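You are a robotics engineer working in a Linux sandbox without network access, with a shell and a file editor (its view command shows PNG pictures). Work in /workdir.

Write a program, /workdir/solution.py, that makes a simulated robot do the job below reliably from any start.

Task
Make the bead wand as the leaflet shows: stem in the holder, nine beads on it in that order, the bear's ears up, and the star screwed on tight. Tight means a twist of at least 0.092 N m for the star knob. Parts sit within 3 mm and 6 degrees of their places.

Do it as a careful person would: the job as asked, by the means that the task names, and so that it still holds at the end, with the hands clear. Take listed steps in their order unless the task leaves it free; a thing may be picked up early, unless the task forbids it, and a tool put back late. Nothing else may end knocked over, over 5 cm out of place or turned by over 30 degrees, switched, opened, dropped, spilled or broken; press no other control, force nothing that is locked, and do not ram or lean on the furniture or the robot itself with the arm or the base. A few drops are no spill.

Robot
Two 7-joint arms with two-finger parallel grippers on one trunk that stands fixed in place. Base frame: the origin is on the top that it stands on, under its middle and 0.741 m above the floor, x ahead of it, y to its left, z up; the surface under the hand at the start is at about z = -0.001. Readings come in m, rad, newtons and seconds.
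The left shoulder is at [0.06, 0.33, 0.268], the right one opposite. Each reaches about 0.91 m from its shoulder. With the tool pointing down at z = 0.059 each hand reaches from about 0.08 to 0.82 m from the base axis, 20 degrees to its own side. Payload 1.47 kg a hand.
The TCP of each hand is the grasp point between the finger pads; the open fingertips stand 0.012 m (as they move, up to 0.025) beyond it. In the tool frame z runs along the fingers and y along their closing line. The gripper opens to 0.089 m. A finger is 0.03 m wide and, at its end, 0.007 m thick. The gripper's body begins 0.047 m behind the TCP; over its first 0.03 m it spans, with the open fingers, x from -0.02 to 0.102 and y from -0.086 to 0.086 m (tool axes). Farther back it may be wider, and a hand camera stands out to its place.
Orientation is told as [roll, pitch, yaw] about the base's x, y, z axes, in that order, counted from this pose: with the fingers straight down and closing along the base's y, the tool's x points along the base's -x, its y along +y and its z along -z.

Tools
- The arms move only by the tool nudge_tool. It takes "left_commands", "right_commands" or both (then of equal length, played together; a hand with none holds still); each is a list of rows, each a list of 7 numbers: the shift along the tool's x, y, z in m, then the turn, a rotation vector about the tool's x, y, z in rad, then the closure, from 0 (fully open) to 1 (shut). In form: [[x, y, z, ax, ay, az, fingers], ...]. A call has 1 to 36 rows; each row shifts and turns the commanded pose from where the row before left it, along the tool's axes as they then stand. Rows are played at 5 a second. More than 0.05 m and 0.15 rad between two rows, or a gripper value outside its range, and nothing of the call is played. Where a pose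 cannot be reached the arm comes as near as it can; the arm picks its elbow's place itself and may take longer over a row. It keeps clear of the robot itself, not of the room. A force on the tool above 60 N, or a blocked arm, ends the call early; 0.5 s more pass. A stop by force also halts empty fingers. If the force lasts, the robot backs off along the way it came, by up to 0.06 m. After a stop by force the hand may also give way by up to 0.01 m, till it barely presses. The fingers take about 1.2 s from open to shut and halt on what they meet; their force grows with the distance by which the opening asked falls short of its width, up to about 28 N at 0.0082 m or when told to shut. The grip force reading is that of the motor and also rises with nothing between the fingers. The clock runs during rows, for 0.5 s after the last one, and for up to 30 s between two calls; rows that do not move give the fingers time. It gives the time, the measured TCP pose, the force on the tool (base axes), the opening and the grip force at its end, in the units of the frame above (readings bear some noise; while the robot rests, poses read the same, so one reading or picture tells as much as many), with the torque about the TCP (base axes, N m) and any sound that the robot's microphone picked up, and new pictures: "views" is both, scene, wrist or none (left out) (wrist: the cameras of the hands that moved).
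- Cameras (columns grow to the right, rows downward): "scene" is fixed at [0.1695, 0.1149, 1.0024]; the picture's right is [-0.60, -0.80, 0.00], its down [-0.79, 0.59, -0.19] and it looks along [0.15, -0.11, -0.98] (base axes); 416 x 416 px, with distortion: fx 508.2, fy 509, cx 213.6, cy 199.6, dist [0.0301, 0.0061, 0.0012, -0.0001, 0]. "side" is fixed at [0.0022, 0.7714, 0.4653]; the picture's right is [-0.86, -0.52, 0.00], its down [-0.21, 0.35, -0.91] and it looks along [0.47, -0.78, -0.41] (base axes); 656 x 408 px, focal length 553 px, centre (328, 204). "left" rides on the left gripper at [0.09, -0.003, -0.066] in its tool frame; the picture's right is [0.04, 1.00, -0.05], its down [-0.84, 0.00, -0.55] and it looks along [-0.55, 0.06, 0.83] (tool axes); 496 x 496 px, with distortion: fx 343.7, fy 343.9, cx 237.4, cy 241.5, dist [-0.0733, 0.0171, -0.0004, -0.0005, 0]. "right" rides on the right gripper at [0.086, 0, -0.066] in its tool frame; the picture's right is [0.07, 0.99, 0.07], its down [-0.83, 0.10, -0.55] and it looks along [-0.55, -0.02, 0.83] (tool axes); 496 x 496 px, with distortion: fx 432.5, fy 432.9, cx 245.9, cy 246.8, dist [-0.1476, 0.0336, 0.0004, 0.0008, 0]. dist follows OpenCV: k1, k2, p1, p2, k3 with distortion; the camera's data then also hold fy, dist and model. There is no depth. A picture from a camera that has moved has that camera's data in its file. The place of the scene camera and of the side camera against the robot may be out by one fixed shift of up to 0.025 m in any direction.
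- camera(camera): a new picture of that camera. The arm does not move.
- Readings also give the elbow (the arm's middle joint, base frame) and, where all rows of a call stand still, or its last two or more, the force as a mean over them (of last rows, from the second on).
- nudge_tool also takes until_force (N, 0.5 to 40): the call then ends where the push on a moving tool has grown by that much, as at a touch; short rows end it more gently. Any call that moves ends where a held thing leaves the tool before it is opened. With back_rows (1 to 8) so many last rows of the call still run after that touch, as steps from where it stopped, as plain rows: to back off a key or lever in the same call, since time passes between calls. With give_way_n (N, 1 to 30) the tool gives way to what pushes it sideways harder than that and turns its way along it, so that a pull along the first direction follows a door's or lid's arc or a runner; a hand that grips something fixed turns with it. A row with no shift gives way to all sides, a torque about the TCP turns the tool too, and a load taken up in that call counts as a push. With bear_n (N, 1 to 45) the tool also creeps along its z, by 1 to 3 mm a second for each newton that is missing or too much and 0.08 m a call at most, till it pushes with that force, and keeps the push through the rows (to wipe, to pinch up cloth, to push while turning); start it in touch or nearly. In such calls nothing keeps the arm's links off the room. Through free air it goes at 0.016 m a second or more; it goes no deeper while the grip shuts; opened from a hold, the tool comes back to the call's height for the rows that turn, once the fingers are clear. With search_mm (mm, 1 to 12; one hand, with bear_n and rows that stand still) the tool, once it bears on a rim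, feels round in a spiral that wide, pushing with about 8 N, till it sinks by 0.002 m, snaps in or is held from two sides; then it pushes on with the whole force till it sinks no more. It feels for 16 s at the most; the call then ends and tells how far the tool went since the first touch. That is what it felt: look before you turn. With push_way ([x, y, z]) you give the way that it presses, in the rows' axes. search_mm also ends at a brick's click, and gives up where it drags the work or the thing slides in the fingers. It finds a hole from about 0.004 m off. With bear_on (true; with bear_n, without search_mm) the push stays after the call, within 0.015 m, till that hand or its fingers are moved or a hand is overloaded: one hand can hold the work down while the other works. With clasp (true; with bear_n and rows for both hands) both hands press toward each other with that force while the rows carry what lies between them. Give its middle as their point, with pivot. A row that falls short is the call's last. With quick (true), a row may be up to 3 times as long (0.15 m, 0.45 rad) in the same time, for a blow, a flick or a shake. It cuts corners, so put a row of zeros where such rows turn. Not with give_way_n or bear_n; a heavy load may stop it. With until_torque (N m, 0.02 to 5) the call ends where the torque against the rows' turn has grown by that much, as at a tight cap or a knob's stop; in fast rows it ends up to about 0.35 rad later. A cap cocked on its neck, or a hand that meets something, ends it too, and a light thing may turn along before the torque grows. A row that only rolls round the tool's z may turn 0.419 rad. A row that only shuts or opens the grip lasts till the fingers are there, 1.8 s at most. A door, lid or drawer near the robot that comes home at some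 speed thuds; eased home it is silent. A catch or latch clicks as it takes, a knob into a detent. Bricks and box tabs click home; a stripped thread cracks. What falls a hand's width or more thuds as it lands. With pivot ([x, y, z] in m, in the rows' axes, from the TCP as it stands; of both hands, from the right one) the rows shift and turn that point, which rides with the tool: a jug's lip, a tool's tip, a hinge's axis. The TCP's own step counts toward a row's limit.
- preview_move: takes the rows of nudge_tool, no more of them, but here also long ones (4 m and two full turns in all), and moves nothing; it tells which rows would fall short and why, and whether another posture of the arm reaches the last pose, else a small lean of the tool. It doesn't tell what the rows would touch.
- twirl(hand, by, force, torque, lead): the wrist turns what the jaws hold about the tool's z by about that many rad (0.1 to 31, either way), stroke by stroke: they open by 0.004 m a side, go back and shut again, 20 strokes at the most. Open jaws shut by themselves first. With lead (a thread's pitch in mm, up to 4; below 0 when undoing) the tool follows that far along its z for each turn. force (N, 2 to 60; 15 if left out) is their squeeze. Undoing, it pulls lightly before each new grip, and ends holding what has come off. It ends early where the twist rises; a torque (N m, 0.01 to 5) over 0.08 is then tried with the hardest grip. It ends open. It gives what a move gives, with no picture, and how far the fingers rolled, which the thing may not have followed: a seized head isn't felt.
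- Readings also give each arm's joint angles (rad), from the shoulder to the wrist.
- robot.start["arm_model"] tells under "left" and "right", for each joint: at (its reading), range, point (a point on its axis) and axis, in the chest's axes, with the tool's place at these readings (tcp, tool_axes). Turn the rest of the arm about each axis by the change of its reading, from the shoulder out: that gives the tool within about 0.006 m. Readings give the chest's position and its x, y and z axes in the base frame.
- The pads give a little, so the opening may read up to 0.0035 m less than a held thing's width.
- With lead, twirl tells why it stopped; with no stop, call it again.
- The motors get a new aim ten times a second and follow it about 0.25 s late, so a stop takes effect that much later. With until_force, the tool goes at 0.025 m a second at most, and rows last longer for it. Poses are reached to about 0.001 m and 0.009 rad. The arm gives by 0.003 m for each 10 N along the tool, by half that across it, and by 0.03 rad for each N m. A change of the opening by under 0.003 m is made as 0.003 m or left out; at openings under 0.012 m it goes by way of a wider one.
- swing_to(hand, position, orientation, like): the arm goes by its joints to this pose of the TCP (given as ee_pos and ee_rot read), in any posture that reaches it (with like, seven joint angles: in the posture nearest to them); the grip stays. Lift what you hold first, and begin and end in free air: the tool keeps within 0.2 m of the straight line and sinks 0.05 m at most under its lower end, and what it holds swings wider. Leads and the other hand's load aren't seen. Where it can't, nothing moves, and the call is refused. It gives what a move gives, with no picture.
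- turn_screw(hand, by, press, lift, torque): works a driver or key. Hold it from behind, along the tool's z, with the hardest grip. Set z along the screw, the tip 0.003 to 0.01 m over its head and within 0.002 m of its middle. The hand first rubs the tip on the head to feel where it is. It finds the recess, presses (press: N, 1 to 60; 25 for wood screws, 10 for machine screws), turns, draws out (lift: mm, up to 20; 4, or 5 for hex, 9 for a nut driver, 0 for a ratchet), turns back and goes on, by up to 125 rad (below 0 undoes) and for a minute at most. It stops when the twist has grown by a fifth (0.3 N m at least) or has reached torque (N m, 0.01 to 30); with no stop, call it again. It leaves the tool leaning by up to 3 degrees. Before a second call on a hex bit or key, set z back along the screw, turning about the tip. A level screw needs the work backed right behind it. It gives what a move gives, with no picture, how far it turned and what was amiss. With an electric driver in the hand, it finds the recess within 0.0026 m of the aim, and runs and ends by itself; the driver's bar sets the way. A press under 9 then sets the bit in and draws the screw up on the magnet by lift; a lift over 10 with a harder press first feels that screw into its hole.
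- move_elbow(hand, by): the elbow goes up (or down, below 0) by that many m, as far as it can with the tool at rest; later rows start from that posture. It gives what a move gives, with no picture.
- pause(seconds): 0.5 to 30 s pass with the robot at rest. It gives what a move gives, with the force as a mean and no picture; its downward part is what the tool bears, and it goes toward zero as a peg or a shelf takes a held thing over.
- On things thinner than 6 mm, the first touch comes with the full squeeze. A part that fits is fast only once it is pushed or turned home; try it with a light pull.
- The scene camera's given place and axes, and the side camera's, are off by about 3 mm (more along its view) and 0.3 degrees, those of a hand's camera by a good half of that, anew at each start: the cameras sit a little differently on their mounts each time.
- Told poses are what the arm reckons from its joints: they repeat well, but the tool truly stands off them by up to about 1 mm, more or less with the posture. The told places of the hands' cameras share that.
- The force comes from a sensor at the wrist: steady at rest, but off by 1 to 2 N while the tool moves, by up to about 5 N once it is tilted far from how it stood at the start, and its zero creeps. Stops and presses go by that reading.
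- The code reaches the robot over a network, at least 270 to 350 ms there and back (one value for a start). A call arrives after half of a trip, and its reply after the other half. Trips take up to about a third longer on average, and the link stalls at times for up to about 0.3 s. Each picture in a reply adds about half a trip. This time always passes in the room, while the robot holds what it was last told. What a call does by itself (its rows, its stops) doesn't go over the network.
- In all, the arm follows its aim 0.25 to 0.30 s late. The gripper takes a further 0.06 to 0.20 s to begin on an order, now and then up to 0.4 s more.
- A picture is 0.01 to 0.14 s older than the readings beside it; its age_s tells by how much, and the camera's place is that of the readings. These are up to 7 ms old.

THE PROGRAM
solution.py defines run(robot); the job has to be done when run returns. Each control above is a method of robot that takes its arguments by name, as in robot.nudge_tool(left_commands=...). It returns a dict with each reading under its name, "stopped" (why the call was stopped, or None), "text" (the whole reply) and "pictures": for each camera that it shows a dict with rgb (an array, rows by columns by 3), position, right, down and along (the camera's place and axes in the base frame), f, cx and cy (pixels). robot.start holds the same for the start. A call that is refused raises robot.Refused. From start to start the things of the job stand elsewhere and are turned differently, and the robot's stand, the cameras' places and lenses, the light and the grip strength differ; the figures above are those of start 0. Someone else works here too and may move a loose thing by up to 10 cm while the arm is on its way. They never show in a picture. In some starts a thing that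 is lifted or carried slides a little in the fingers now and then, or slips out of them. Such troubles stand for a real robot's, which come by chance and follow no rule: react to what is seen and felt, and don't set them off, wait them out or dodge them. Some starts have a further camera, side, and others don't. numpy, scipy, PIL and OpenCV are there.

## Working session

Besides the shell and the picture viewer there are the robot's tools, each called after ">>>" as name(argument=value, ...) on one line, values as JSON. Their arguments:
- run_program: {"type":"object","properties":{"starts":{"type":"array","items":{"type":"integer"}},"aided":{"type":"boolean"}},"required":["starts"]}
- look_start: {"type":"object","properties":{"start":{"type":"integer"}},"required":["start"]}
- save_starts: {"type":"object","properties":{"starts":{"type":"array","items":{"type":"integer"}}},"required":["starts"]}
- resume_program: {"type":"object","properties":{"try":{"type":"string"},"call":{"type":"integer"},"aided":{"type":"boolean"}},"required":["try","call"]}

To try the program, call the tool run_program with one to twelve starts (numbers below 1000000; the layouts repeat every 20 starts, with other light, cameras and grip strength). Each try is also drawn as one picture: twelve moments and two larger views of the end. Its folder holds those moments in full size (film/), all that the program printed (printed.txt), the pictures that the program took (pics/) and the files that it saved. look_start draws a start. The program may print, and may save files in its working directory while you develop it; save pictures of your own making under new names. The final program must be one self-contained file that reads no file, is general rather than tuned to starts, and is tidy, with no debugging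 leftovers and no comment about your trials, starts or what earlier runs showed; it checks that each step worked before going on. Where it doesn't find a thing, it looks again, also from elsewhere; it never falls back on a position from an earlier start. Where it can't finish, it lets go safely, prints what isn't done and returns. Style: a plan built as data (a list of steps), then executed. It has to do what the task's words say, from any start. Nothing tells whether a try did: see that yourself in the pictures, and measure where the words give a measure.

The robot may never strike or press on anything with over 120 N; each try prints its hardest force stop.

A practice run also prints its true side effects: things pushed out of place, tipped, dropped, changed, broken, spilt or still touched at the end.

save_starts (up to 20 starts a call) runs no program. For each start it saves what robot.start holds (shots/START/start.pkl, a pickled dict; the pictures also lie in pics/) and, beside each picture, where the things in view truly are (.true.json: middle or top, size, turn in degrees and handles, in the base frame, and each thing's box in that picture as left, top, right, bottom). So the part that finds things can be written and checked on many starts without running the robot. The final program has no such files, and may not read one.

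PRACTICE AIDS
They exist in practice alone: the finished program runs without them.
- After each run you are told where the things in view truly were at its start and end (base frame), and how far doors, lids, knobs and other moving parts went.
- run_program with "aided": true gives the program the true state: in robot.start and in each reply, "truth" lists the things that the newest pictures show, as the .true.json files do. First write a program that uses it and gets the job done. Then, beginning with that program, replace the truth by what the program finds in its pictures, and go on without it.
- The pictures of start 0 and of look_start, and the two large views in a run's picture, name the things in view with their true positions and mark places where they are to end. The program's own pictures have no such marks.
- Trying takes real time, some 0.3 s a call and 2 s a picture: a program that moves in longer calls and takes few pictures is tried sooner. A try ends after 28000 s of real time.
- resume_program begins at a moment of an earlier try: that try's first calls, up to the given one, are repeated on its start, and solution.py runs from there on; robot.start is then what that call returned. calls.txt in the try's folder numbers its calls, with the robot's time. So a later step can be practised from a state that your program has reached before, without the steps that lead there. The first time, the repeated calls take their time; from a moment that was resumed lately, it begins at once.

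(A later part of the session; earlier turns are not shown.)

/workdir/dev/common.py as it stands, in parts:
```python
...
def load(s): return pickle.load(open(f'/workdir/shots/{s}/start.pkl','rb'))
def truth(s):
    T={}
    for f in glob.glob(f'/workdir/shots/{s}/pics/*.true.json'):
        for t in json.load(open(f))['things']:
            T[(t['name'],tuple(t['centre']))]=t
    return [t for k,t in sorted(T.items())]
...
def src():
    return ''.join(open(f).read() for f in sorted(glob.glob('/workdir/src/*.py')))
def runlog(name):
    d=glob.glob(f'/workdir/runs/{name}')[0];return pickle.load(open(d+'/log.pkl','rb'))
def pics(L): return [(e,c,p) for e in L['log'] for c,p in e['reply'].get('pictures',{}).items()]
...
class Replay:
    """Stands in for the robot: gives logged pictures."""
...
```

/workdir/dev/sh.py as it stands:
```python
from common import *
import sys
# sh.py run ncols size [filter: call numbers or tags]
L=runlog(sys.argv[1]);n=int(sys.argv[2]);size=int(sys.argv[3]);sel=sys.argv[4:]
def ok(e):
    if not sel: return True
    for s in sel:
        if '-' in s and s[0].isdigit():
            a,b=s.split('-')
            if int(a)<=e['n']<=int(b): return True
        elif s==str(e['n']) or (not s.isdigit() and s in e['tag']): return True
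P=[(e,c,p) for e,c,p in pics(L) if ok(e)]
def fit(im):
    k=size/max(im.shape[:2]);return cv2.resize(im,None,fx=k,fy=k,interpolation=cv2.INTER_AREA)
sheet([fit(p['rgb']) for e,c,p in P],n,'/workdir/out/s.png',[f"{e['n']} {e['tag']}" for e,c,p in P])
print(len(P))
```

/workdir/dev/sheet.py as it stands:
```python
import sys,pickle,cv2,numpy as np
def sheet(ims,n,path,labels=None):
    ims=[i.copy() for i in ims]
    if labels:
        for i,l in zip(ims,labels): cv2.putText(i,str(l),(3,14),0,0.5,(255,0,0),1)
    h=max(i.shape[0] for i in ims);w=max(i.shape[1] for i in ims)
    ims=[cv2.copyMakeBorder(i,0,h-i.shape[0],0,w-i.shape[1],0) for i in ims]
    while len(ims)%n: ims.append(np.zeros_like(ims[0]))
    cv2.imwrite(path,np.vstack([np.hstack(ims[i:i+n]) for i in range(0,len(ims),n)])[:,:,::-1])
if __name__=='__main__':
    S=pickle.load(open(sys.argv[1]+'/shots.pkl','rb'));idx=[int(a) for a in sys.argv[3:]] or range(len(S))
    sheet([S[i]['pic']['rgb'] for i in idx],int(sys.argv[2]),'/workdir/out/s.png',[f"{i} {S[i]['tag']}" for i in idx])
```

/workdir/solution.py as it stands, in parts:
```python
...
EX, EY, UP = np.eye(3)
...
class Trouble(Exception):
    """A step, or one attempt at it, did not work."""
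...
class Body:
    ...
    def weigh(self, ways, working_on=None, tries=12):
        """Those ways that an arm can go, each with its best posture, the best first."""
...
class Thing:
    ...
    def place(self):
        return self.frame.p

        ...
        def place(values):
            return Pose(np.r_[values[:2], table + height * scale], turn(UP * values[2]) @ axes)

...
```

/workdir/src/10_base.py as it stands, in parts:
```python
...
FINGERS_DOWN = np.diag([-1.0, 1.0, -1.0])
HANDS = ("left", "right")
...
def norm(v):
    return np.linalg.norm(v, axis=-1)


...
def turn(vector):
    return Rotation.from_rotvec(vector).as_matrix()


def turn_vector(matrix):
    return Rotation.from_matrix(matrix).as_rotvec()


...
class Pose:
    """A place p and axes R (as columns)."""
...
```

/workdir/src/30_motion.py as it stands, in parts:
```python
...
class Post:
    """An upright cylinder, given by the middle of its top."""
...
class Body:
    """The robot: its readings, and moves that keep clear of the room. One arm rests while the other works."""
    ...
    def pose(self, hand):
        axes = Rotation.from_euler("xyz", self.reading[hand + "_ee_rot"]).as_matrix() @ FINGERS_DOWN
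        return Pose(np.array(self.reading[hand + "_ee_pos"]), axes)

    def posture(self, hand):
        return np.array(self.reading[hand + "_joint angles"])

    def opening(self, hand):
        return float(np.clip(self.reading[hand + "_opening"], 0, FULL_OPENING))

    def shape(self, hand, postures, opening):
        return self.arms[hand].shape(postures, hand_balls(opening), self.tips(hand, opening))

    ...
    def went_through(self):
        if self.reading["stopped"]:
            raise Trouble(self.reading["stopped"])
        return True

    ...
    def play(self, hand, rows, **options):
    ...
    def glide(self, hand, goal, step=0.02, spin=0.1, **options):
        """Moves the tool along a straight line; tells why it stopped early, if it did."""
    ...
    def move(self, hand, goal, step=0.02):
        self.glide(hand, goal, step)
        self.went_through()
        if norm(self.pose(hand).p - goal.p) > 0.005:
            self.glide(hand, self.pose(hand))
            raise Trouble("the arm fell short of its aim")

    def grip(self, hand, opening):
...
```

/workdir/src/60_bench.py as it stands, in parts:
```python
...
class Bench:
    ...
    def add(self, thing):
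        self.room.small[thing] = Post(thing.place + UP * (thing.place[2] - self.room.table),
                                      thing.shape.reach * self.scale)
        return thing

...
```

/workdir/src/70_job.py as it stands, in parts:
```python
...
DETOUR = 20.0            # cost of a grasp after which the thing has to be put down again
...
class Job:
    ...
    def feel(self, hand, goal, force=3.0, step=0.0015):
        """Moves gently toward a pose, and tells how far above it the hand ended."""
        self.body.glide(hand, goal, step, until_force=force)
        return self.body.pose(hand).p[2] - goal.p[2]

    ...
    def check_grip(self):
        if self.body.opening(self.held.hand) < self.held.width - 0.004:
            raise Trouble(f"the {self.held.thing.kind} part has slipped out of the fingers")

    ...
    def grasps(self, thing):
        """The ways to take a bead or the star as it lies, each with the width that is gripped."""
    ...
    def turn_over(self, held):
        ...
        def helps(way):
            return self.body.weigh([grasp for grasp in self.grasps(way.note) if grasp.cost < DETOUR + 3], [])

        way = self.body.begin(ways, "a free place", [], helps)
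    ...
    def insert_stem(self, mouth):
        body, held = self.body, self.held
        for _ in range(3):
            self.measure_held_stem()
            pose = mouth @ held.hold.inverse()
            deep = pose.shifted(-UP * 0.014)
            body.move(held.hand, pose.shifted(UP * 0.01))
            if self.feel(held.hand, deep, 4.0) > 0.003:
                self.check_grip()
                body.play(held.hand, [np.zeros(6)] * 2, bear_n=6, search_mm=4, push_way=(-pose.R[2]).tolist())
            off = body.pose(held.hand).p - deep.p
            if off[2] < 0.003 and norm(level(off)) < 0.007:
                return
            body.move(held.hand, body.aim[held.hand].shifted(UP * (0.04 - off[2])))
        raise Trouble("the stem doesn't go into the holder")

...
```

```bash
cd /workdir && grep -v "examine\|STEP thread" runs/011_start3/notes.txt | cut -c1-190; tail -12 runs/011_start0/notes.txt | cut -c1-190
```

```text
[6] read_leaflet ['white', 'purple', 'yellow', 'pink', 'brown', 'green', 'blue', 'pink', 'white']
[6] STEP read the leaflet True 14.5
[13] find_holder [313.7, -1.4, 29.0] scale 1.150 table -0.0072 found 0.80
[13] STEP find the holder True 31.1
[24] STEP look over the bench True 54.1
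[39] measure_held_stem stem hold [-34.4, 0.1, 38.6] lean 65.2 found 0.72 open 0.0156 err [-0.4, -0.6, 0.2] tilt 90 true 90
[41] measure_held_stem stem hold [-34.3, 0.1, 39.4] lean 64.8 found 0.89 open 0.0156 err [-0.1, 0.1, 0.4] tilt 0 true 0
[43]    (insert_stem) nudge_tool stopped in row 14 (left hand): the force on the tool changed by as much as was asked
[44]    (insert_stem) nudge_tool the left tool went since the first touch: [-0.0006, 0.0002, 0.0002]
[53] stem_stands (True, [-0.4, 0.0, 0.1], np.float64(0.9))
[53] STEP put the stem in the holder True 128.3
[62]    (take) nudge_tool stopped in row 23 (left hand): the force on the tool changed by as much as was asked
[65] take white left cost 2.1 at [260.1, 11.2, -1.8] axis [0. 0. 1.] hold [-10.5, 0.0, 21.8] w 0.0184 table -0.0074
[66] measure_held_bead white hold [-11.6, -0.0, 22.1] lean 45.8 found 1.00 open 0.0184 err [-0.5, -0.3, 0.4] tilt 0 true 0
[72] measure_held_bead white hold [-10.7, 0.0, 22.4] lean 45.8 found 0.97 open 0.0184 err [-0.1, 0.0, 0.4] tilt 0 true 0
[72] measure_tip [0.5, 0.0, -0.3] n 2 last [0.6, -0.0, -0.5]
[77] lower_bead True
[80] bead_sits True
[90] take purple left cost 1.1 at [297.7, -112.7, 0.9] axis [0. 0. 1.] hold [-9.7, -0.0, 20.0] w 0.0192 table -0.0074
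[91] measure_held_bead purple hold [-9.8, 0.0, 20.4] lean 46.0 found 1.00 open 0.0192 err [1.1, -0.2, 0.3] tilt 0 true 0
[96] measure_held_bead purple hold [-9.8, 0.0, 20.4] lean 46.0 found 0.97 open 0.0192 err [0.3, 0.2, 0.5] tilt 0 true 0
[96] measure_tip [0.1, 0.3, 0.0] n 3 last [-0.2, 0.3, 1.1]
[101] lower_bead True
[105] bead_sits True
[116] take yellow left cost 1.2 at [289.9, -275.7, 0.9] axis [0. 0. 1.] hold [-9.5, -0.0, 19.6] w 0.0167 table -0.0074
[117] measure_held_bead yellow hold [-9.7, -0.0, 20.0] lean 45.7 found 1.00 open 0.0167 err [0.4, -0.1, 0.5] tilt 0 true 0
[123] measure_held_bead yellow hold [-10.0, -0.0, 20.2] lean 45.7 found 1.00 open 0.0167 err [0.2, 0.1, -0.2] tilt 0 true 0
[123] measure_tip [-0.0, 0.2, 0.4] n 4 last [0.0, 0.3, 0.9]
[128] lower_bead True
[131] bead_sits True
[143] take pink left cost 1.3 at [246.8, 83.2, 0.9] axis [0. 0. 1.] hold [-10.5, -0.0, 19.3] w 0.0207 table -0.0074
[144] measure_held_bead pink hold [-10.6, -0.0, 19.6] lean 45.8 found 1.00 open 0.0207 err [-0.0, -0.6, 0.2] tilt 0 true 0
[149] measure_held_bead pink hold [-10.6, 0.0, 19.7] lean 45.8 found 1.00 open 0.0207 err [0.9, 0.0, 1.1] tilt 0 true 0
[149] measure_tip [-0.2, 0.0, 0.5] n 5 last [-0.2, 0.0, 0.5]
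[154] lower_bead True
[157] bead_sits True
[168] take brown left cost 1.2 at [378.5, 337.2, 3.7] axis [0. 0. 1.] hold [-7.8, -0.0, 17.5] w 0.0276 table -0.0074
[169] measure_held_bead brown hold [-7.5, -0.0, 17.3] lean 45.8 found 0.91 open 0.0276 err [0.8, -0.0, 0.1] tilt 0 true 0
[174] measure_held_bead brown hold [-7.4, 0.0, 17.3] lean 45.8 found 0.90 open 0.0276 err [0.8, 0.3, -0.4] tilt 0 true 0
[174] measure_tip [-0.3, -0.0, 0.2] n 6 last [-0.5, -0.1, -0.9]
[179] lower_bead True
[182] bead_sits True
[193] take green left cost 1.7 at [369.6, 5.6, 0.9] axis [0. 0. 1.] hold [-9.7, 0.0, 19.8] w 0.0199 table -0.0074
[194] measure_held_bead green hold [-10.0, 0.0, 20.2] lean 45.7 found 1.00 open 0.0199 err [0.4, 0.5, -0.3] tilt 0 true 0
[199] measure_held_bead green hold [-10.2, 0.1, 20.4] lean 45.7 found 1.00 open 0.0199 err [0.2, -0.5, 0.7] tilt 0 true 0
[199] measure_tip [-0.1, 0.3, 0.3] n 7 last [-0.1, 0.3, 0.3]
[204] lower_bead True
[207] bead_sits True
[219] take blue right cost 1.7 at [207.7, 342.8, 0.9] axis [0. 0. 1.] hold [-10.5, 0.0, 19.7] w 0.0167 table -0.0074
[220] measure_held_bead blue hold [-10.8, 0.0, 19.8] lean 45.8 found 1.00 open 0.0167 err [-0.1, -1.0, 0.7] tilt 0 true 0
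[225] measure_held_bead blue hold [-11.0, 0.0, 19.9] lean 45.8 found 1.00 open 0.0167 err [0.8, -0.5, 0.4] tilt 0 true 0
[225] measure_tip [-0.4, 0.3, 0.4] n 8 last [-0.3, 0.2, 1.1]
[230] lower_bead True
[233] bead_sits True
[244] take pink left cost 2.2 at [428.5, 36.9, 0.9] axis [0. 0. 1.] hold [-9.8, 0.0, 19.3] w 0.0203 table -0.0074
[245] measure_held_bead pink hold [-9.9, -0.0, 19.5] lean 45.8 found 1.00 open 0.0203 err [0.4, -0.3, 0.9] tilt 0 true 0
[250] measure_held_bead pink hold [-9.9, 0.0, 19.6] lean 45.8 found 0.94 open 0.0203 err [0.9, -0.4, 0.9] tilt 0 true 0
[250] measure_tip [0.2, 0.0, 0.5] n 9 last [0.1, 0.2, 1.2]
[255] lower_bead True
[258] bead_sits True
[268] take white left cost 2.1 at [308.7, -352.9, -1.8] axis [0. 0. 1.] hold [-11.9, -0.0, 21.3] w 0.0184 table -0.0074
[269] measure_held_bead white hold [-11.5, 0.0, 23.6] lean 45.8 found 0.88 open 0.0184 err [0.1, 0.6, 1.3] tilt 0 true 1
[274] measure_held_bead white hold [-12.1, -0.0, 24.2] lean 45.8 found 0.89 open 0.0184 err [-1.0, -0.0, 2.1] tilt 0 true 1
[274] measure_tip [0.0, 0.2, 0.7] n 10 last [0.2, 0.3, 1.3]
[278] lower_bead True
[281] bead_sits True
[294] take star right cost 4.4 at [349.2, -317.1, -0.9] axis [-0.99  0.09 -0.05] hold [4.6, 0.0, 24.3] w 0.0369 table -0.0074
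[298]    (turn_over) nudge_tool stopped in row 23 (right hand): the force on the tool changed by as much as was asked
[304] STEP screw the star on tight True 615.2
[305] STEP take the hands away True 619.8
[291] lower_bead True
[296] bead_sits True
[296] STEP thread bead 9 True 590.5
[298] examine ('star', [431.8, -40.0, 5.2])
[306] take star left cost 21.1 at [432.7, -40.6, 5.2] axis [ 0.62 -0.78 -0.05] hold [-4.1, 0.0, 23.4] w 0.0333 table -0.0007
[309]    (turn_over) nudge_tool stopped in row 24 (left hand): the force on the tool changed by as much as was asked
[315] examine ('star', [231.7, -51.9, 5.2])
[323] take star left cost 1.2 at [232.4, -52.3, 5.2] axis [ 0.5  -0.86 -0.05] hold [5.4, -0.0, 24.5] w 0.0333 table -0.0007
[326]    (turn_over) nudge_tool stopped in row 23 (left hand): the force on the tool changed by as much as was asked
[332] examine ('star', [228.9, -57.7, 24.2])
[332] STEP screw the star on tight True 666.7
[334] STEP take the hands away True 672.6
```

```bash
cd /workdir/dev && python sh.py 011_start3 4 330 275-306
```

```text
4
```

View /workdir/out/s.png

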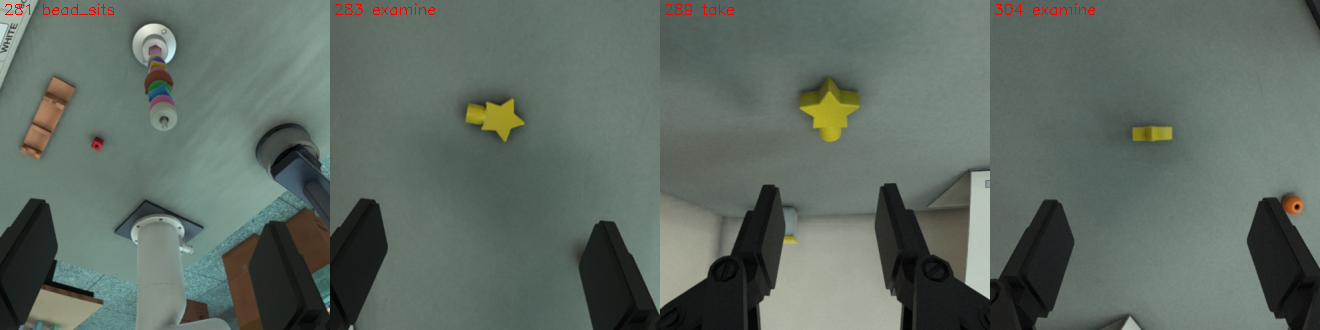

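```bash
cd /workdir/dev && cat > lg.py <<'E'
from common import *
import sys
L=runlog(sys.argv[1]);a,b=map(int,sys.argv[2].split('-'))
for e in L['log']:
    if a<=e['n']<=b:
        k=e['args'];r=e['last'];h=k.get('hand') or k.get('camera') or ('left' if 'left_commands' in k else 'right')
        if h not in('left','right'): print(e['n'],e['name'],h);continue
        rows=np.array(k.get(h+'_commands',np.zeros((0,7))))
        what=e['name'][:6]+(f" {len(rows)}r {np.round(rows[:,:3].sum(0)*1e3,1).tolist()} {np.round(rows[:,3:6].sum(0),2).tolist() if np.abs(rows[:,3:6].sum(0)).max()>.01 else ''} c{rows[-1,6]:.2f}" if len(rows) else '')+' '+' '.join(f'{x}={v}' for x,v in k.items() if not isinstance(v,(list,str)))
        print(e['n'],h[0],what,'->',np.round(np.array(r[h+'_ee_pos'])*1e3,1).tolist(),r[h+'_ee_rot'],'o',r[h+'_opening'],'F',r[h+'_ft_force'],'T',r[h+'_wrist_torque'],'STOP' if e['reply']['stopped'] else '')
E
python lg.py 011_start3 39-54; python sh.py 011_start3 3 400 39-54
```

```text
39 l camera  -> [388.8, 238.8, 103.0] [0.002, -0.438, 1.613] o 0.0156 F [0.2, 0.2, -0.2] T [-0.03, 0.03, 0.01] 
40 l swing_  -> [311.9, 19.3, 106.5] [0.012, 1.138, 1.62] o 0.0156 F [-1.1, -0.2, 0.2] T [0.1, -0.06, 0.15] 
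41 l camera  -> [311.9, 19.3, 106.5] [0.012, 1.138, 1.62] o 0.0156 F [-1.1, -0.2, 0.2] T [0.1, -0.06, 0.15] 
42 l nudge_ 1r [-18.0, -0.0, 7.9]  c1.00  -> [312.8, 19.6, 87.0] [-0.003, 1.131, 1.604] o 0.0156 F [-1.0, -0.1, 0.1] T [0.08, -0.06, 0.14] 
43 l nudge_ 16r [-21.7, -0.0, 10.2]  c1.00 until_force=4.0 -> [312.7, 19.6, 69.2] [-0.011, 1.136, 1.599] o 0.0156 F [-0.5, -0.5, 0.0] T [0.09, -0.09, 0.16] STOP
44 l nudge_ 2r [0.0, 0.0, 0.0]  c1.00 bear_n=6 search_mm=4 -> [312.3, 19.5, 54.6] [-0.059, 1.138, 1.554] o 0.0156 F [6.0, -3.7, 1.6] T [-0.02, -0.23, 0.27] 
45 l nudge_ 1r [0.0, 0.0, 0.0]  c0.66  -> [312.1, 19.5, 54.4] [-0.059, 1.138, 1.554] o 0.0304 F [-1.1, -0.2, 0.6] T [0.1, -0.07, 0.16] 
46 l nudge_ 1r [10.9, -0.3, -5.0]  c0.66  -> [307.9, 21.7, 63.8] [-0.045, 1.133, 1.568] o 0.0304 F [-1.2, -0.4, 0.6] T [0.11, -0.07, 0.16] 
47 l nudge_ 1r [-3.4, 4.4, -1.0]  c0.66  -> [304.1, 24.2, 61.7] [-0.031, 1.127, 1.579] o 0.0304 F [0.1, -0.7, 1.0] T [0.1, -0.07, 0.16] 
48 l nudge_ 1r [0.0, 0.0, 0.0]  c0.55  -> [303.4, 23.5, 61.3] [-0.031, 1.128, 1.571] o 0.0395 F [-1.1, -0.2, 0.6] T [0.09, -0.07, 0.15] 
49 l nudge_ 4r [12.3, -5.4, -62.9] [-0.01, 0.01, -0.02] c0.55  -> [306.8, 75.9, 98.6] [0.011, 1.134, 1.618] o 0.0395 F [-1.0, 0.1, 0.2] T [0.05, -0.05, 0.13] 
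50 l nudge_ 1r [0.0, 0.0, 0.0]  c0.00  -> [307.1, 75.6, 99.1] [0.01, 1.134, 1.616] o 0.0887 F [-1.0, -0.1, 0.5] T [0.07, -0.06, 0.13] 
51 l swing_  -> [428.2, 49.9, 114.7] [0.464, 0.344, 0.794] o 0.0887 F [0.2, 0.9, 0.0] T [-0.09, 0.04, 0.06] 
52 l swing_  -> [367.8, -63.4, 138.0] [0.71, 0.201, 0.352] o 0.0887 F [-0.2, 0.7, 0.2] T [-0.1, -0.03, 0.03] 
53 l camera  -> [367.8, -63.4, 138.0] [0.71, 0.201, 0.352] o 0.0887 F [-0.2, 0.7, 0.2] T [-0.1, -0.03, 0.03] 
54 l swing_  -> [151.8, -127.7, 363.8] [0.002, -0.279, -2.359] o 0.0887 F [-0.4, 0.2, 0.0] T [-0.02, -0.05, 0.02] 
3
```

View /workdir/out/s.png

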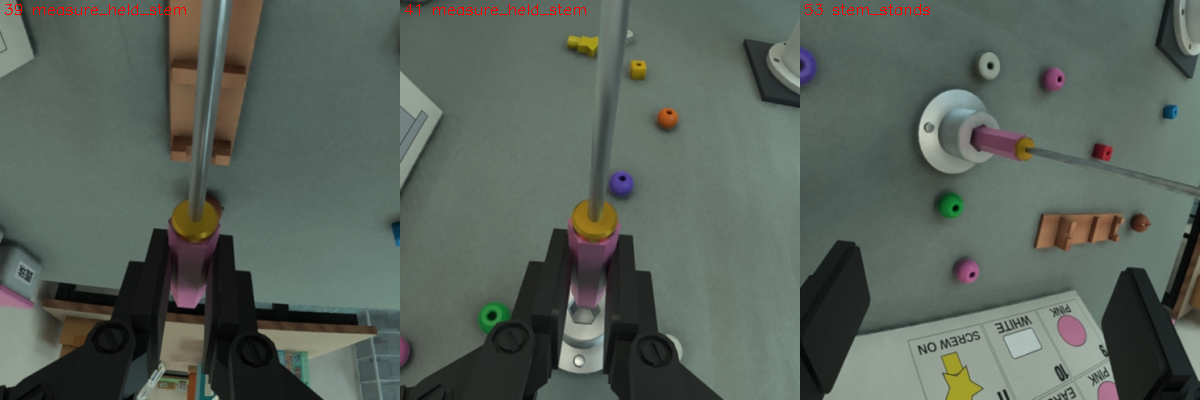

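```bash
cd /workdir/dev && python - <<'E'
from common import *
exec(src())
L=runlog('011_start3');r=Replay(L);b=Body(r)
print(b.arms['left'].limits.T)
for e in L['log']:
    if 40<=e['n']<=49:
        b.reading.update(e['last']);q=b.posture('left')
        *links,palm,fing=b.shape('left',q[None],b.opening('left'))
        print(e['n'],q,e['last']['left_elbow'],[round(float((l[...,2]-l[...,3]).min()),3) for l in links+[palm]],e['last']['time'])
print([e for e in L['log'] if e['n']==47][0]['reply']['text'])
E
```

```text
[[-3.0543 -2.0246 -3.0543 -0.0524 -3.0543 -1.6581 -3.0543]
 [ 3.0543  2.0595  3.0543  3.1591  3.0543  3.1067  3.0543]]
40 [ 1.166 -0.03  -0.668  2.78   1.901  0.956 -2.742] [0.1029, 0.3129, 0.5621] [0.206, 0.216, 0.442, 0.409, 0.212, 0.145, 0.082] 89.6
41 [ 1.166 -0.03  -0.668  2.78   1.901  0.956 -2.742] [0.1029, 0.3129, 0.5621] [0.206, 0.216, 0.442, 0.409, 0.212, 0.145, 0.082] 89.6
42 [ 1.159  0.072 -0.663  2.766  1.948  1.028 -2.798] [0.1142, 0.2861, 0.5569] [0.206, 0.216, 0.441, 0.396, 0.197, 0.127, 0.063] 91.1
43 [ 1.234  0.18  -0.738  2.756  1.998  1.126 -2.838] [0.123, 0.2559, 0.549] [0.206, 0.216, 0.438, 0.382, 0.181, 0.109, 0.045] 94.7
44 [ 1.178  0.255 -0.679  2.747  2.042  1.182 -2.899] [0.1339, 0.238, 0.5408] [0.206, 0.216, 0.435, 0.368, 0.168, 0.093, 0.03] 114.5
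45 [ 1.176  0.257 -0.677  2.747  2.042  1.182 -2.901] [0.1339, 0.238, 0.5408] [0.206, 0.216, 0.434, 0.368, 0.168, 0.092, 0.029] 116.4
46 [ 1.187  0.187 -0.686  2.768  2.018  1.127 -2.878] [0.126, 0.255, 0.548] [0.206, 0.216, 0.438, 0.378, 0.178, 0.103, 0.04] 117.4
47 [ 1.187  0.183 -0.686  2.779  2.018  1.124 -2.882] [0.1261, 0.256, 0.549] [0.206, 0.216, 0.438, 0.377, 0.177, 0.102, 0.038] 118.4
48 [ 1.185  0.187 -0.686  2.775  2.007  1.127 -2.88 ] [0.1259, 0.255, 0.548] [0.206, 0.216, 0.438, 0.377, 0.177, 0.102, 0.038] 119.9
49 [ 1.073 -0.094 -0.796  2.864  1.696  0.993 -2.77 ] [0.097, 0.3401, 0.563] [0.206, 0.216, 0.441, 0.405, 0.207, 0.138, 0.075] 121.5
time: 118.4
left_ee_pos: [0.3041, 0.0242, 0.0617]
left_ee_rot: [-0.031, 1.127, 1.579]
left_ft_force: [0.1, -0.7, 1.0]
left_wrist_torque: [0.1, -0.07, 0.16]
left_opening: 0.0304
left_grasp_force: 0.4
left_joint angles: [1.187, 0.183, -0.686, 2.779, 2.018, 1.124, -2.882]
left_elbow: [0.1261, 0.256, 0.549]
right_ee_pos: [0.2602, -0.3301, 0.4081]
right_ee_rot: [-0.002, -0.002, 0.002]
right_ft_force: [0.0, -0.3, -0.3]
right_wrist_torque: [0.05, 0.02, 0.0]
right_opening: 0.0887
right_grasp_force: 0.0
right_joint angles: [-0.817, -0.984, 0.333, 2.178, 0.293, 1.904, 2.611]
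right_elbow: [-0.0759, -0.16, 0.472]
left joints allow a turn about the tool's z of: [0.175, -5.934]
chest position: [-0.0, -0.0, 0.268]
chest axes: [[1.0, 0.0, 0.0], [0.0, 1.0, 0.0], [0.0, 0.0, 1.0]]
```

```bash
cd /workdir/dev && cat > err.py <<'E'
from common import *
import sys
exec(src())
rows=[]
for d in sorted(glob.glob('/workdir/runs/'+sys.argv[1])):
    try: L=pickle.load(open(d+'/log.pkl','rb'))
    except Exception: continue
    b=Body(Replay(L));aim={h:None for h in HANDS}
    for e in L['log']:
        k=e['args'];b.reading.update(e['last'])
        if e['name']=='swing_to':
            h=k['hand'];aim[h]=Pose(np.array(k['position']),Rotation.from_euler('xyz',k['orientation']).as_matrix()@FINGERS_DOWN)
        elif e['name']=='nudge_tool':
            h='left' if 'left_commands' in k else 'right'
            if aim[h] is None: continue
            for r in k[h+'_commands']: aim[h]=aim[h]@Pose(np.array(r[:3]),turn(r[3:6]))
            if e['reply']['stopped'] or 'bear_n' in k: aim[h]=None;continue
        else: continue
        P=b.pose(h);q=b.posture(h);lim=np.minimum(q-b.arms[h].limits[:,0],b.arms[h].limits[:,1]-q)
        rows.append((norm(P.p-aim[h].p)*1e3,norm(turn_vector(P.R@aim[h].R.T)),lim.min(),lim.argmin()+1,d.split('/')[-1],e['n'],e['name'],q))
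print(len(rows))
for name in('nudge_tool','swing_to'):
  for lo,hi in((0,.15),(.15,.2),(.2,.25),(.25,.3),(.3,.35),(.35,.4),(.4,.5),(.5,9)):
    R=np.array([r[:2] for r in rows if lo<=r[2]<hi and r[6]==name])
    if len(R): print(name,lo,hi,len(R),np.median(R,0),R.max(0))
for r in sorted(rows,key=lambda r:-r[0])[:int(sys.argv[2])]: print('%.1f %.3f lim %.2f j%d'%r[:4],*r[4:])
E
python err.py '0*' 16
```

```text
1035
nudge_tool 0 0.15 1 [0.4784 0.0035] [0.4784 0.0035]
nudge_tool 0.15 0.2 6 [0.703  0.0059] [0.9529 0.0073]
nudge_tool 0.2 0.25 3 [0.6056 0.004 ] [0.7659 0.0051]
nudge_tool 0.25 0.3 3 [0.6622 0.0047] [0.754  0.0047]
nudge_tool 0.3 0.35 39 [0.6335 0.0021] [1.4681 0.0064]
nudge_tool 0.35 0.4 63 [0.5565 0.0034] [1.5313 0.0062]
nudge_tool 0.4 0.5 77 [0.6272 0.0033] [1.9444 0.0064]
nudge_tool 0.5 9 352 [0.7427 0.0033] [3.3474 0.0157]
swing_to 0 0.15 1 [0.7433 0.0037] [0.7433 0.0037]
swing_to 0.25 0.3 6 [0.5444 0.0065] [0.8391 0.0077]
swing_to 0.3 0.35 22 [0.5902 0.0037] [1.0404 0.0074]
swing_to 0.35 0.4 41 [0.6063 0.0036] [1.1998 0.0084]
swing_to 0.4 0.5 93 [0.5568 0.0038] [1.0724 0.0097]
swing_to 0.5 9 328 [0.5824 0.004 ] [2.2879 0.0106]
3.3 0.016 lim 0.85 j4 006_start0 5 nudge_tool [ 0.853  0.34  -0.545  2.309 -0.405  0.675 -1.011]
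2.4 0.003 lim 0.65 j4 011_start3 77 nudge_tool [ 0.74  -0.48   0.464  2.513 -0.71   0.864  1.611]
2.3 0.006 lim 0.96 j7 005_start18 5 swing_to [ 1.025  0.04  -0.38   1.862  0.38   1.428 -2.094]
2.3 0.003 lim 0.65 j4 011_start3 78 nudge_tool [ 0.738 -0.478  0.466  2.512 -0.712  0.864  1.613]
2.2 0.002 lim 0.85 j4 011_start0 74 nudge_tool [ 0.393 -0.208 -0.063  2.314  0.843  1.243 -2.011]
2.1 0.003 lim 0.84 j7 011_start0 151 nudge_tool [-0.305  0.021  0.641  2.033  0.691  1.522 -2.21 ]
2.1 0.001 lim 0.84 j4 011_start0 73 nudge_tool [ 0.393 -0.209 -0.063  2.316  0.841  1.243 -2.009]
2.1 0.002 lim 0.77 j7 011_start3 178 nudge_tool [-0.03   0.066  0.564  2.285  0.803  1.189 -2.281]
1.9 0.001 lim 0.68 j4 008_start6 129 nudge_tool [ 0.867 -0.031 -0.028  2.475  1.492  0.494 -2.032]
1.9 0.005 lim 0.46 j7 011_start0 126 nudge_tool [ 0.38   0.398  0.154  1.494  0.34   1.944 -2.592]
1.9 0.002 lim 0.71 j7 011_start0 71 nudge_tool [ 0.424  0.066 -0.052  2.429  1.031  0.997 -2.344]
1.9 0.007 lim 0.58 j7 008_start6 14 swing_to [ 0.412 -0.112 -0.236  2.065  0.182  1.511 -2.478]
1.8 0.005 lim 0.97 j4 011_start0 178 nudge_tool [-0.059 -0.084  0.602  2.185  0.965  1.131 -1.909]
1.8 0.001 lim 0.68 j4 008_start6 127 nudge_tool [ 0.867 -0.03  -0.028  2.475  1.492  0.494 -2.032]
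1.8 0.001 lim 0.77 j7 011_start3 177 nudge_tool [-0.03   0.066  0.564  2.285  0.803  1.189 -2.281]
1.8 0.002 lim 0.71 j7 011_start0 72 nudge_tool [ 0.424  0.066 -0.052  2.429  1.031  0.995 -2.344]
```

```bash
cd /workdir && python - <<'E'
p='src/30_motion.py';s=open(p).read()
s=s.replace('''        self.glide(hand, goal, step)
        self.went_through()
        if norm(self.pose(hand).p - goal.p) > 0.005:
            self.glide(hand, self.pose(hand))
            raise Trouble("the arm fell short of its aim")
''','''        for bound in (0.003, 0.005):
            self.glide(hand, goal, step)
            self.went_through()
            if norm(self.pose(hand).p - goal.p) < bound:
                return
            self.aim[hand] = self.pose(hand)
        raise Trouble("the arm fell short of its aim")
''')
open(p,'w').write(s)
p='src/60_bench.py';s=open(p).read()
s=s.replace('''        self.room.small[thing] = Post(thing.place + UP * (thing.place[2] - self.room.table),
                                      thing.shape.reach * self.scale)
''','''        upper_half = min(thing.place[2] - self.room.table, thing.shape.top * self.scale)
        self.room.small[thing] = Post(thing.place + UP * upper_half, thing.shape.reach * self.scale)
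''')
open(p,'w').write(s)
p='src/70_job.py';s=open(p).read()
s=s.replace('''            if self.feel(held.hand, deep, 4.0) > 0.003:
                self.check_grip()
                body.play(held.hand, [np.zeros(6)] * 2, bear_n=6, search_mm=4, push_way=(-pose.R[2]).tolist())
''','''            if self.feel(held.hand, deep, 4.0) > 0.003 and self.feel(held.hand, deep, 7.0) > 0.003:
                self.check_grip()
                body.play(held.hand, [np.zeros(6)] * 2, bear_n=6, search_mm=4, push_way=(-pose.R[2]).tolist())
''')
open(p,'w').write(s)
E
cat src/*.py dev/hooks.py dev/main.py dev/ex8.py > solution.py
```

```text
(no output)
```

>>> run_program(starts=[3], aided=true)

```text
start 3: the program ran to its end; ended at 689 s after 348 calls; force stops 0; side effects: none; picture: runs/012_start3/film.png
truly, at the start (base frame, m): wand stem middle [0.392, 0.171, 0.012], turned 3.0 degrees; white ring bead middle [0.259, 0.012, -0.002], turned -144.0 degrees; purple round bead middle [0.297, -0.112, 0.001], turned 134.0 degrees; yellow cube bead middle [0.29, -0.275, 0.001], turned 9.0 degrees; pink round bead middle [0.247, 0.084, 0.001], turned 6.0 degrees; bear head bead middle [0.379, 0.338, 0.004], turned -79.0 degrees; green round bead middle [0.37, 0.006, 0.001], turned -143.0 degrees; blue cube bead middle [0.209, 0.342, 0.001], turned 37.0 degrees; pink round bead middle [0.428, 0.037, 0.001], turned -151.0 degrees; white ring bead middle [0.309, -0.352, -0.002], turned -73.0 degrees; star knob middle [0.353, -0.318, -0.001], turned -95.0 degrees; wand leaflet middle [0.568, 0.026, 0.119], turned -89.0 degrees; red cube bead middle [0.296, 0.192, 0.001], turned -89.0 degrees; orange round bead middle [0.257, -0.2, 0.001], turned -104.0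 degrees; white lidded tub middle [0.617, 0.421, 0.022], turned -78.0 degrees; yellow lidded tub middle [0.642, -0.441, 0.022], turned -98.0 degrees
truly, at the end (base frame, m): wand stem middle [0.314, -0.001, 0.116], turned -88.0 degrees; white ring bead middle [0.314, -0.001, 0.081], turned -110.0 degrees; purple round bead middle [0.313, -0.001, 0.095], turned 160.0 degrees; yellow cube bead middle [0.314, -0.002, 0.112], turned -68.0 degrees; pink round bead middle [0.314, -0.001, 0.129], turned 35.0 degrees; bear head bead middle [0.314, -0.001, 0.148], turned -121.0 degrees; green round bead middle [0.314, 0.0, 0.168], turned -157.0 degrees; blue cube bead middle [0.314, -0.001, 0.184], turned 91.0 degrees; pink round bead middle [0.313, -0.001, 0.201], turned -157.0 degrees; white ring bead middle [0.314, -0.001, 0.215], turned 22.0 degrees; star knob middle [0.346, -0.341, -0.001], turned -90.0 degrees; orange round bead middle [0.257, -0.2, 0.001], turned -104.0 degrees; red cube bead middle [0.296, 0.192, 0.001], turned -89.0 degrees
screw the star on tight: the star doesn't stand up
The bead wand is finished.
```

```bash
cd /workdir && tail -16 runs/012_start3/notes.txt | cut -c1-190; cd dev; python sh.py 012_start3 4 330 280-348; python lg.py 012_start3 284-300; python - <<'E'
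from common import *
L=runlog('012_start3')
for e,c,p in pics(L):
    if e['n']>275: print(e['n'],[(t['centre'],t['yaw'],t['tilt'],t.get('size')) for t in e['reply']['truth'] if 'star' in t['name']])
E
```

```text
[279] bead_sits True
[279] STEP thread bead 9 True 546.1
[281] examine ('star', [349.1, -317.6, -0.6])
[290] take star right cost 21.3 at [349.5, -317.1, -0.6] axis [-1.    0.08 -0.05] hold [6.4, 0.0, 20.6] w 0.0369 table -0.0071
[293]    (turn_over) nudge_tool stopped in row 24 (right hand): the force on the tool changed by as much as was asked
[299] examine ('star', [340.5, -340.3, -0.6])
[307] take star right cost 21.1 at [341.4, -340.7, -0.6] axis [-1.   -0.   -0.05] hold [5.4, 0.0, 20.2] w 0.0369 table -0.0071
[310]    (turn_over) nudge_tool stopped in row 24 (right hand): the force on the tool changed by as much as was asked
[316] examine ('star', [341.0, -339.9, -0.6])
[324] take star right cost 21.1 at [342.1, -340.4, -0.6] axis [-1.   -0.   -0.05] hold [5.4, 0.0, 20.0] w 0.0369 table -0.0071
[327]    (turn_over) nudge_tool stopped in row 24 (right hand): the force on the tool changed by as much as was asked
[333] examine ('star', [340.7, -339.8, -0.6])
[341] take star right cost 21.1 at [341.9, -340.2, -0.6] axis [-1.   -0.   -0.05] hold [5.9, -0.0, 20.2] w 0.0369 table -0.0071
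[344]    (turn_over) nudge_tool stopped in row 24 (right hand): the force on the tool changed by as much as was asked
[347] STEP screw the star on tight True 684.2
[348] STEP take the hands away True 688.4
8
284 r swing_  -> [347.0, -317.5, 76.0] [0.0, -0.203, 3.056] o 0.0485 F [0.1, -0.1, -0.5] T [0.04, 0.04, -0.01] 
285 r camera  -> [347.0, -317.5, 76.0] [0.0, -0.203, 3.056] o 0.0485 F [0.1, -0.1, -0.5] T [0.04, 0.04, -0.01] 
286 r nudge_ 2r [6.2, -0.5, 29.3]  c0.46  -> [347.5, -316.7, 45.6] [0.0, -0.203, 3.059] o 0.0485 F [0.0, -0.2, -0.4] T [0.06, 0.03, -0.02] 
287 r nudge_ 13r [5.0, 0.0, 24.5]  c0.46 until_force=3.0 -> [347.5, -317.0, 20.9] [0.0, -0.203, 3.061] o 0.0485 F [-0.2, -0.1, -0.6] T [0.04, 0.0, -0.01] 
288 r nudge_ 1r [0.0, 0.0, 0.0]  c1.00  -> [347.4, -316.9, 20.9] [0.0, -0.203, 3.061] o 0.0369 F [-0.3, 0.0, 0.0] T [0.04, 0.02, 0.0] 
289 r nudge_ 2r [-5.0, 0.0, -24.5]  c1.00  -> [348.2, -316.9, 45.7] [0.0, -0.201, 3.059] o 0.0369 F [-0.2, -0.3, -0.6] T [0.07, 0.01, -0.02] 
290 r nudge_ 2r [-6.2, 0.5, -29.3]  c1.00  -> [347.6, -317.1, 76.3] [0.0, -0.199, 3.052] o 0.0369 F [0.1, -0.4, -0.7] T [0.08, 0.05, -0.02] 
291 r swing_  -> [340.2, -340.9, 70.4] [0.0, -0.201, 3.14] o 0.0369 F [-0.3, 0.0, -0.6] T [0.01, -0.01, 0.0] 
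292 r nudge_ 2r [5.0, 0.0, 24.5]  c1.00  -> [340.2, -341.0, 45.5] [0.0, -0.201, 3.14] o 0.0369 F [-0.2, -0.4, -0.5] T [0.09, 0.0, -0.02] 
293 r nudge_ 24r [5.6, 0.0, 27.4]  c1.00 until_force=2.0 -> [339.3, -340.6, 20.7] [0.0, -0.201, 3.14] o 0.0369 F [-0.3, -0.3, -0.6] T [0.06, 0.01, -0.02] STOP
294 r nudge_ 1r [0.0, 0.0, 0.0]  c0.46  -> [339.2, -340.6, 20.7] [0.0, -0.201, 3.14] o 0.0485 F [-0.1, -0.3, -0.7] T [0.07, 0.01, -0.01] 
295 r nudge_ 2r [-4.1, -0.0, -25.2]  c0.46  -> [340.9, -340.2, 45.9] [0.002, -0.199, 3.14] o 0.0485 F [0.0, -0.1, -0.6] T [0.04, 0.02, -0.01] 
296 r nudge_ 2r [-5.0, -0.0, -24.5]  c0.46  -> [340.8, -340.4, 71.2] [0.002, -0.201, 3.14] o 0.0485 F [-0.3, -0.3, -0.6] T [0.06, -0.01, -0.02] 
297 r nudge_ 1r [0.0, 0.0, 0.0]  c0.00  -> [340.9, -340.3, 71.3] [0.0, -0.201, 3.14] o 0.0883 F [-0.2, -0.3, -0.5] T [0.07, -0.01, -0.02] 
298 r swing_  -> [348.5, -380.5, 117.9] [-0.185, 0.311, -2.215] o 0.0883 F [-0.3, -0.1, -0.5] T [0.06, -0.01, -0.03] 
299 r camera  -> [348.5, -380.5, 117.9] [-0.185, 0.311, -2.215] o 0.0883 F [-0.3, -0.1, -0.5] T [0.06, -0.01, -0.03] 
300 r nudge_ 1r [0.0, 0.0, 0.0]  c0.46  -> [348.3, -380.4, 117.7] [-0.187, 0.309, -2.217] o 0.0485 F [-0.4, 0.0, -0.5] T [0.04, -0.03, -0.04] 
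279 [([0.353, -0.318, -0.001], -95.0, 93, [0.037, 0.015, 0.047])]
281 [([0.353, -0.318, -0.001], -95.0, 93, [0.037, 0.015, 0.047])]
285 [([0.353, -0.318, -0.001], -95.0, 93, [0.037, 0.015, 0.047])]
299 [([0.345, -0.341, -0.001], -90.0, 93, [0.037, 0.015, 0.047])]
302 [([0.345, -0.341, -0.001], -90.0, 93, [0.037, 0.015, 0.047])]
316 [([0.346, -0.34, -0.001], -90.0, 93, [0.037, 0.015, 0.047])]
319 [([0.346, -0.34, -0.001], -90.0, 93, [0.037, 0.015, 0.047])]
333 [([0.346, -0.34, -0.001], -90.0, 93, [0.037, 0.015, 0.047])]
336 [([0.346, -0.34, -0.001], -90.0, 93, [0.037, 0.015, 0.047])]
```

View /workdir/out/s.png

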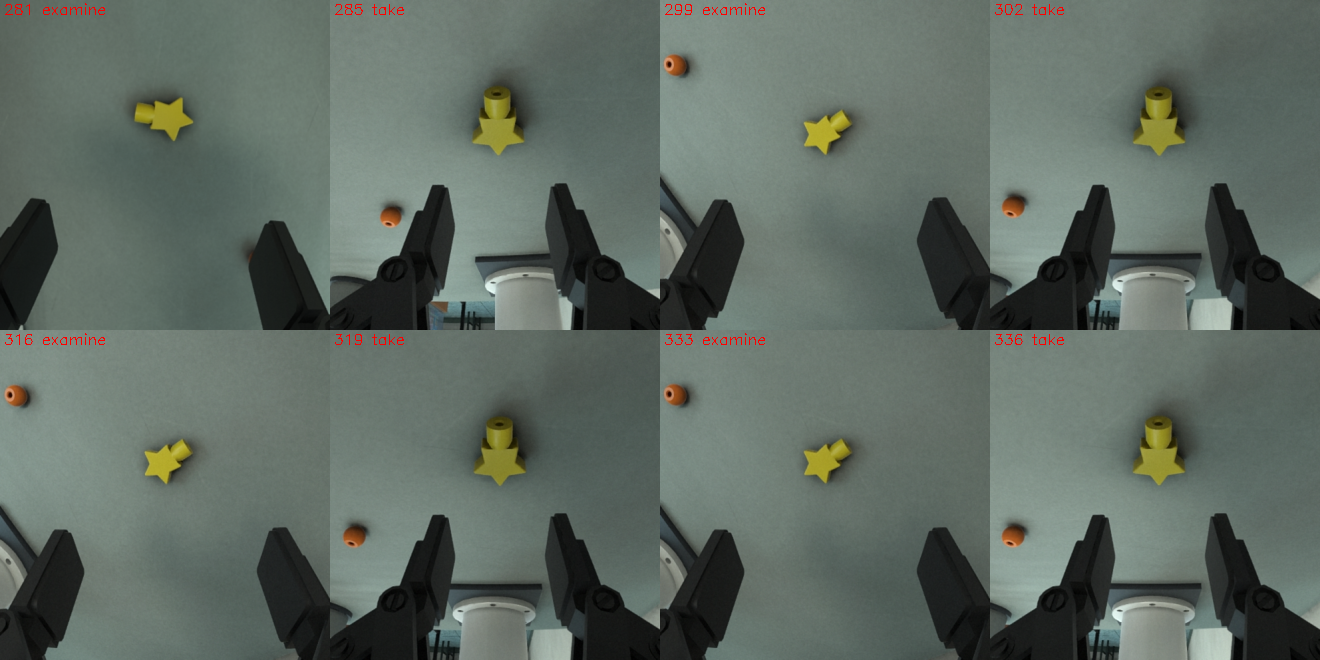

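```bash
cd /workdir && python - <<'E'
p='src/70_job.py';s=open(p).read()
s=s.replace('''            return self.body.weigh([grasp for grasp in self.grasps(way.note) if grasp.cost < DETOUR + 3], [])
''','''            better = [grasp for grasp in self.grasps(way.note) if grasp.cost < max(DETOUR, held.way.cost - 8)]
            return len(self.body.weigh(better, [])) > 1
''')
open(p,'w').write(s)
E
cd dev; python - <<'E'
from common import *
import collections
c=collections.Counter()
for s in range(40):
    for t in truth(s):
        if 'bead' in t['name'] or 'star' in t['name']: c[t['name'],t['tilt']]+=1
print(c)
E
cd ..; cat src/*.py dev/hooks.py dev/main.py dev/ex8.py > solution.py
```

```text
Counter({('pink round bead', 0): 80, ('white ring bead', 0): 80, ('bear head bead', 0): 40, ('blue cube bead', 0): 40, ('green round bead', 0): 40, ('purple round bead', 0): 40, ('red cube bead', 0): 40, ('star knob', 93): 40, ('yellow cube bead', 0): 40, ('orange round bead', 0): 38})
```

>>> run_program(starts=[3], aided=true)

```text
start 3: the program ran to its end; ended at 910 s after 504 calls; force stops 0; side effects: none; picture: runs/013_start3/film.png
truly, at the start (base frame, m): wand stem middle [0.392, 0.171, 0.012], turned 3.0 degrees; white ring bead middle [0.259, 0.012, -0.002], turned -144.0 degrees; purple round bead middle [0.297, -0.112, 0.001], turned 134.0 degrees; yellow cube bead middle [0.29, -0.275, 0.001], turned 9.0 degrees; pink round bead middle [0.247, 0.084, 0.001], turned 6.0 degrees; bear head bead middle [0.379, 0.338, 0.004], turned -79.0 degrees; green round bead middle [0.37, 0.006, 0.001], turned -143.0 degrees; blue cube bead middle [0.209, 0.342, 0.001], turned 37.0 degrees; pink round bead middle [0.428, 0.037, 0.001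], turned -151.0 degrees; white ring bead middle [0.309, -0.352, -0.002], turned -73.0 degrees; star knob middle [0.353, -0.318, -0.001], turned -95.0 degrees; wand leaflet middle [0.568, 0.026, 0.119], turned -89.0 degrees; red cube bead middle [0.296, 0.192, 0.001], turned -89.0 degrees; orange round bead middle [0.257, -0.2, 0.001], turned -104.0 degrees; white lidded tub middle [0.617, 0.421, 0.022], turned -78.0 degrees; yellow lidded tub middle [0.642, -0.441, 0.022], turned -98.0 degrees
truly, at the end (base frame, m): wand stem middle [0.314, -0.001, 0.116], turned -144.0 degrees; white ring bead middle [0.314, -0.001, 0.081], turned -174.0 degrees; purple round bead middle [0.313, -0.001, 0.095], turned 104.0 degrees; yellow cube bead middle [0.313, 0.0, 0.112], turned -130.0 degrees; pink round bead middle [0.314, 0.0, 0.129], turned -31.0 degrees; bear head bead middle [0.314, -0.001, 0.148], turned 169.0 degrees; green round bead middle [0.314, 0.0, 0.168], turned 128.0 degrees; blue cube bead middle [0.314, -0.001, 0.185], turned -9.0 degrees; pink round bead middle [0.313, -0.001, 0.201], turned 7.0 degrees; white ring bead middle [0.314, -0.001, 0.215], turned 105.0 degrees; star knob middle [0.314, -0.001, 0.244], turned 139.0 degrees; orange round bead middle [0.257, -0.2, 0.001], turned -104.0 degrees; red cube bead middle [0.296, 0.192, 0.001], turned -89.0 degrees
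   !! refused swing_to it found no way there; nothing moved
The bead wand is finished.
```

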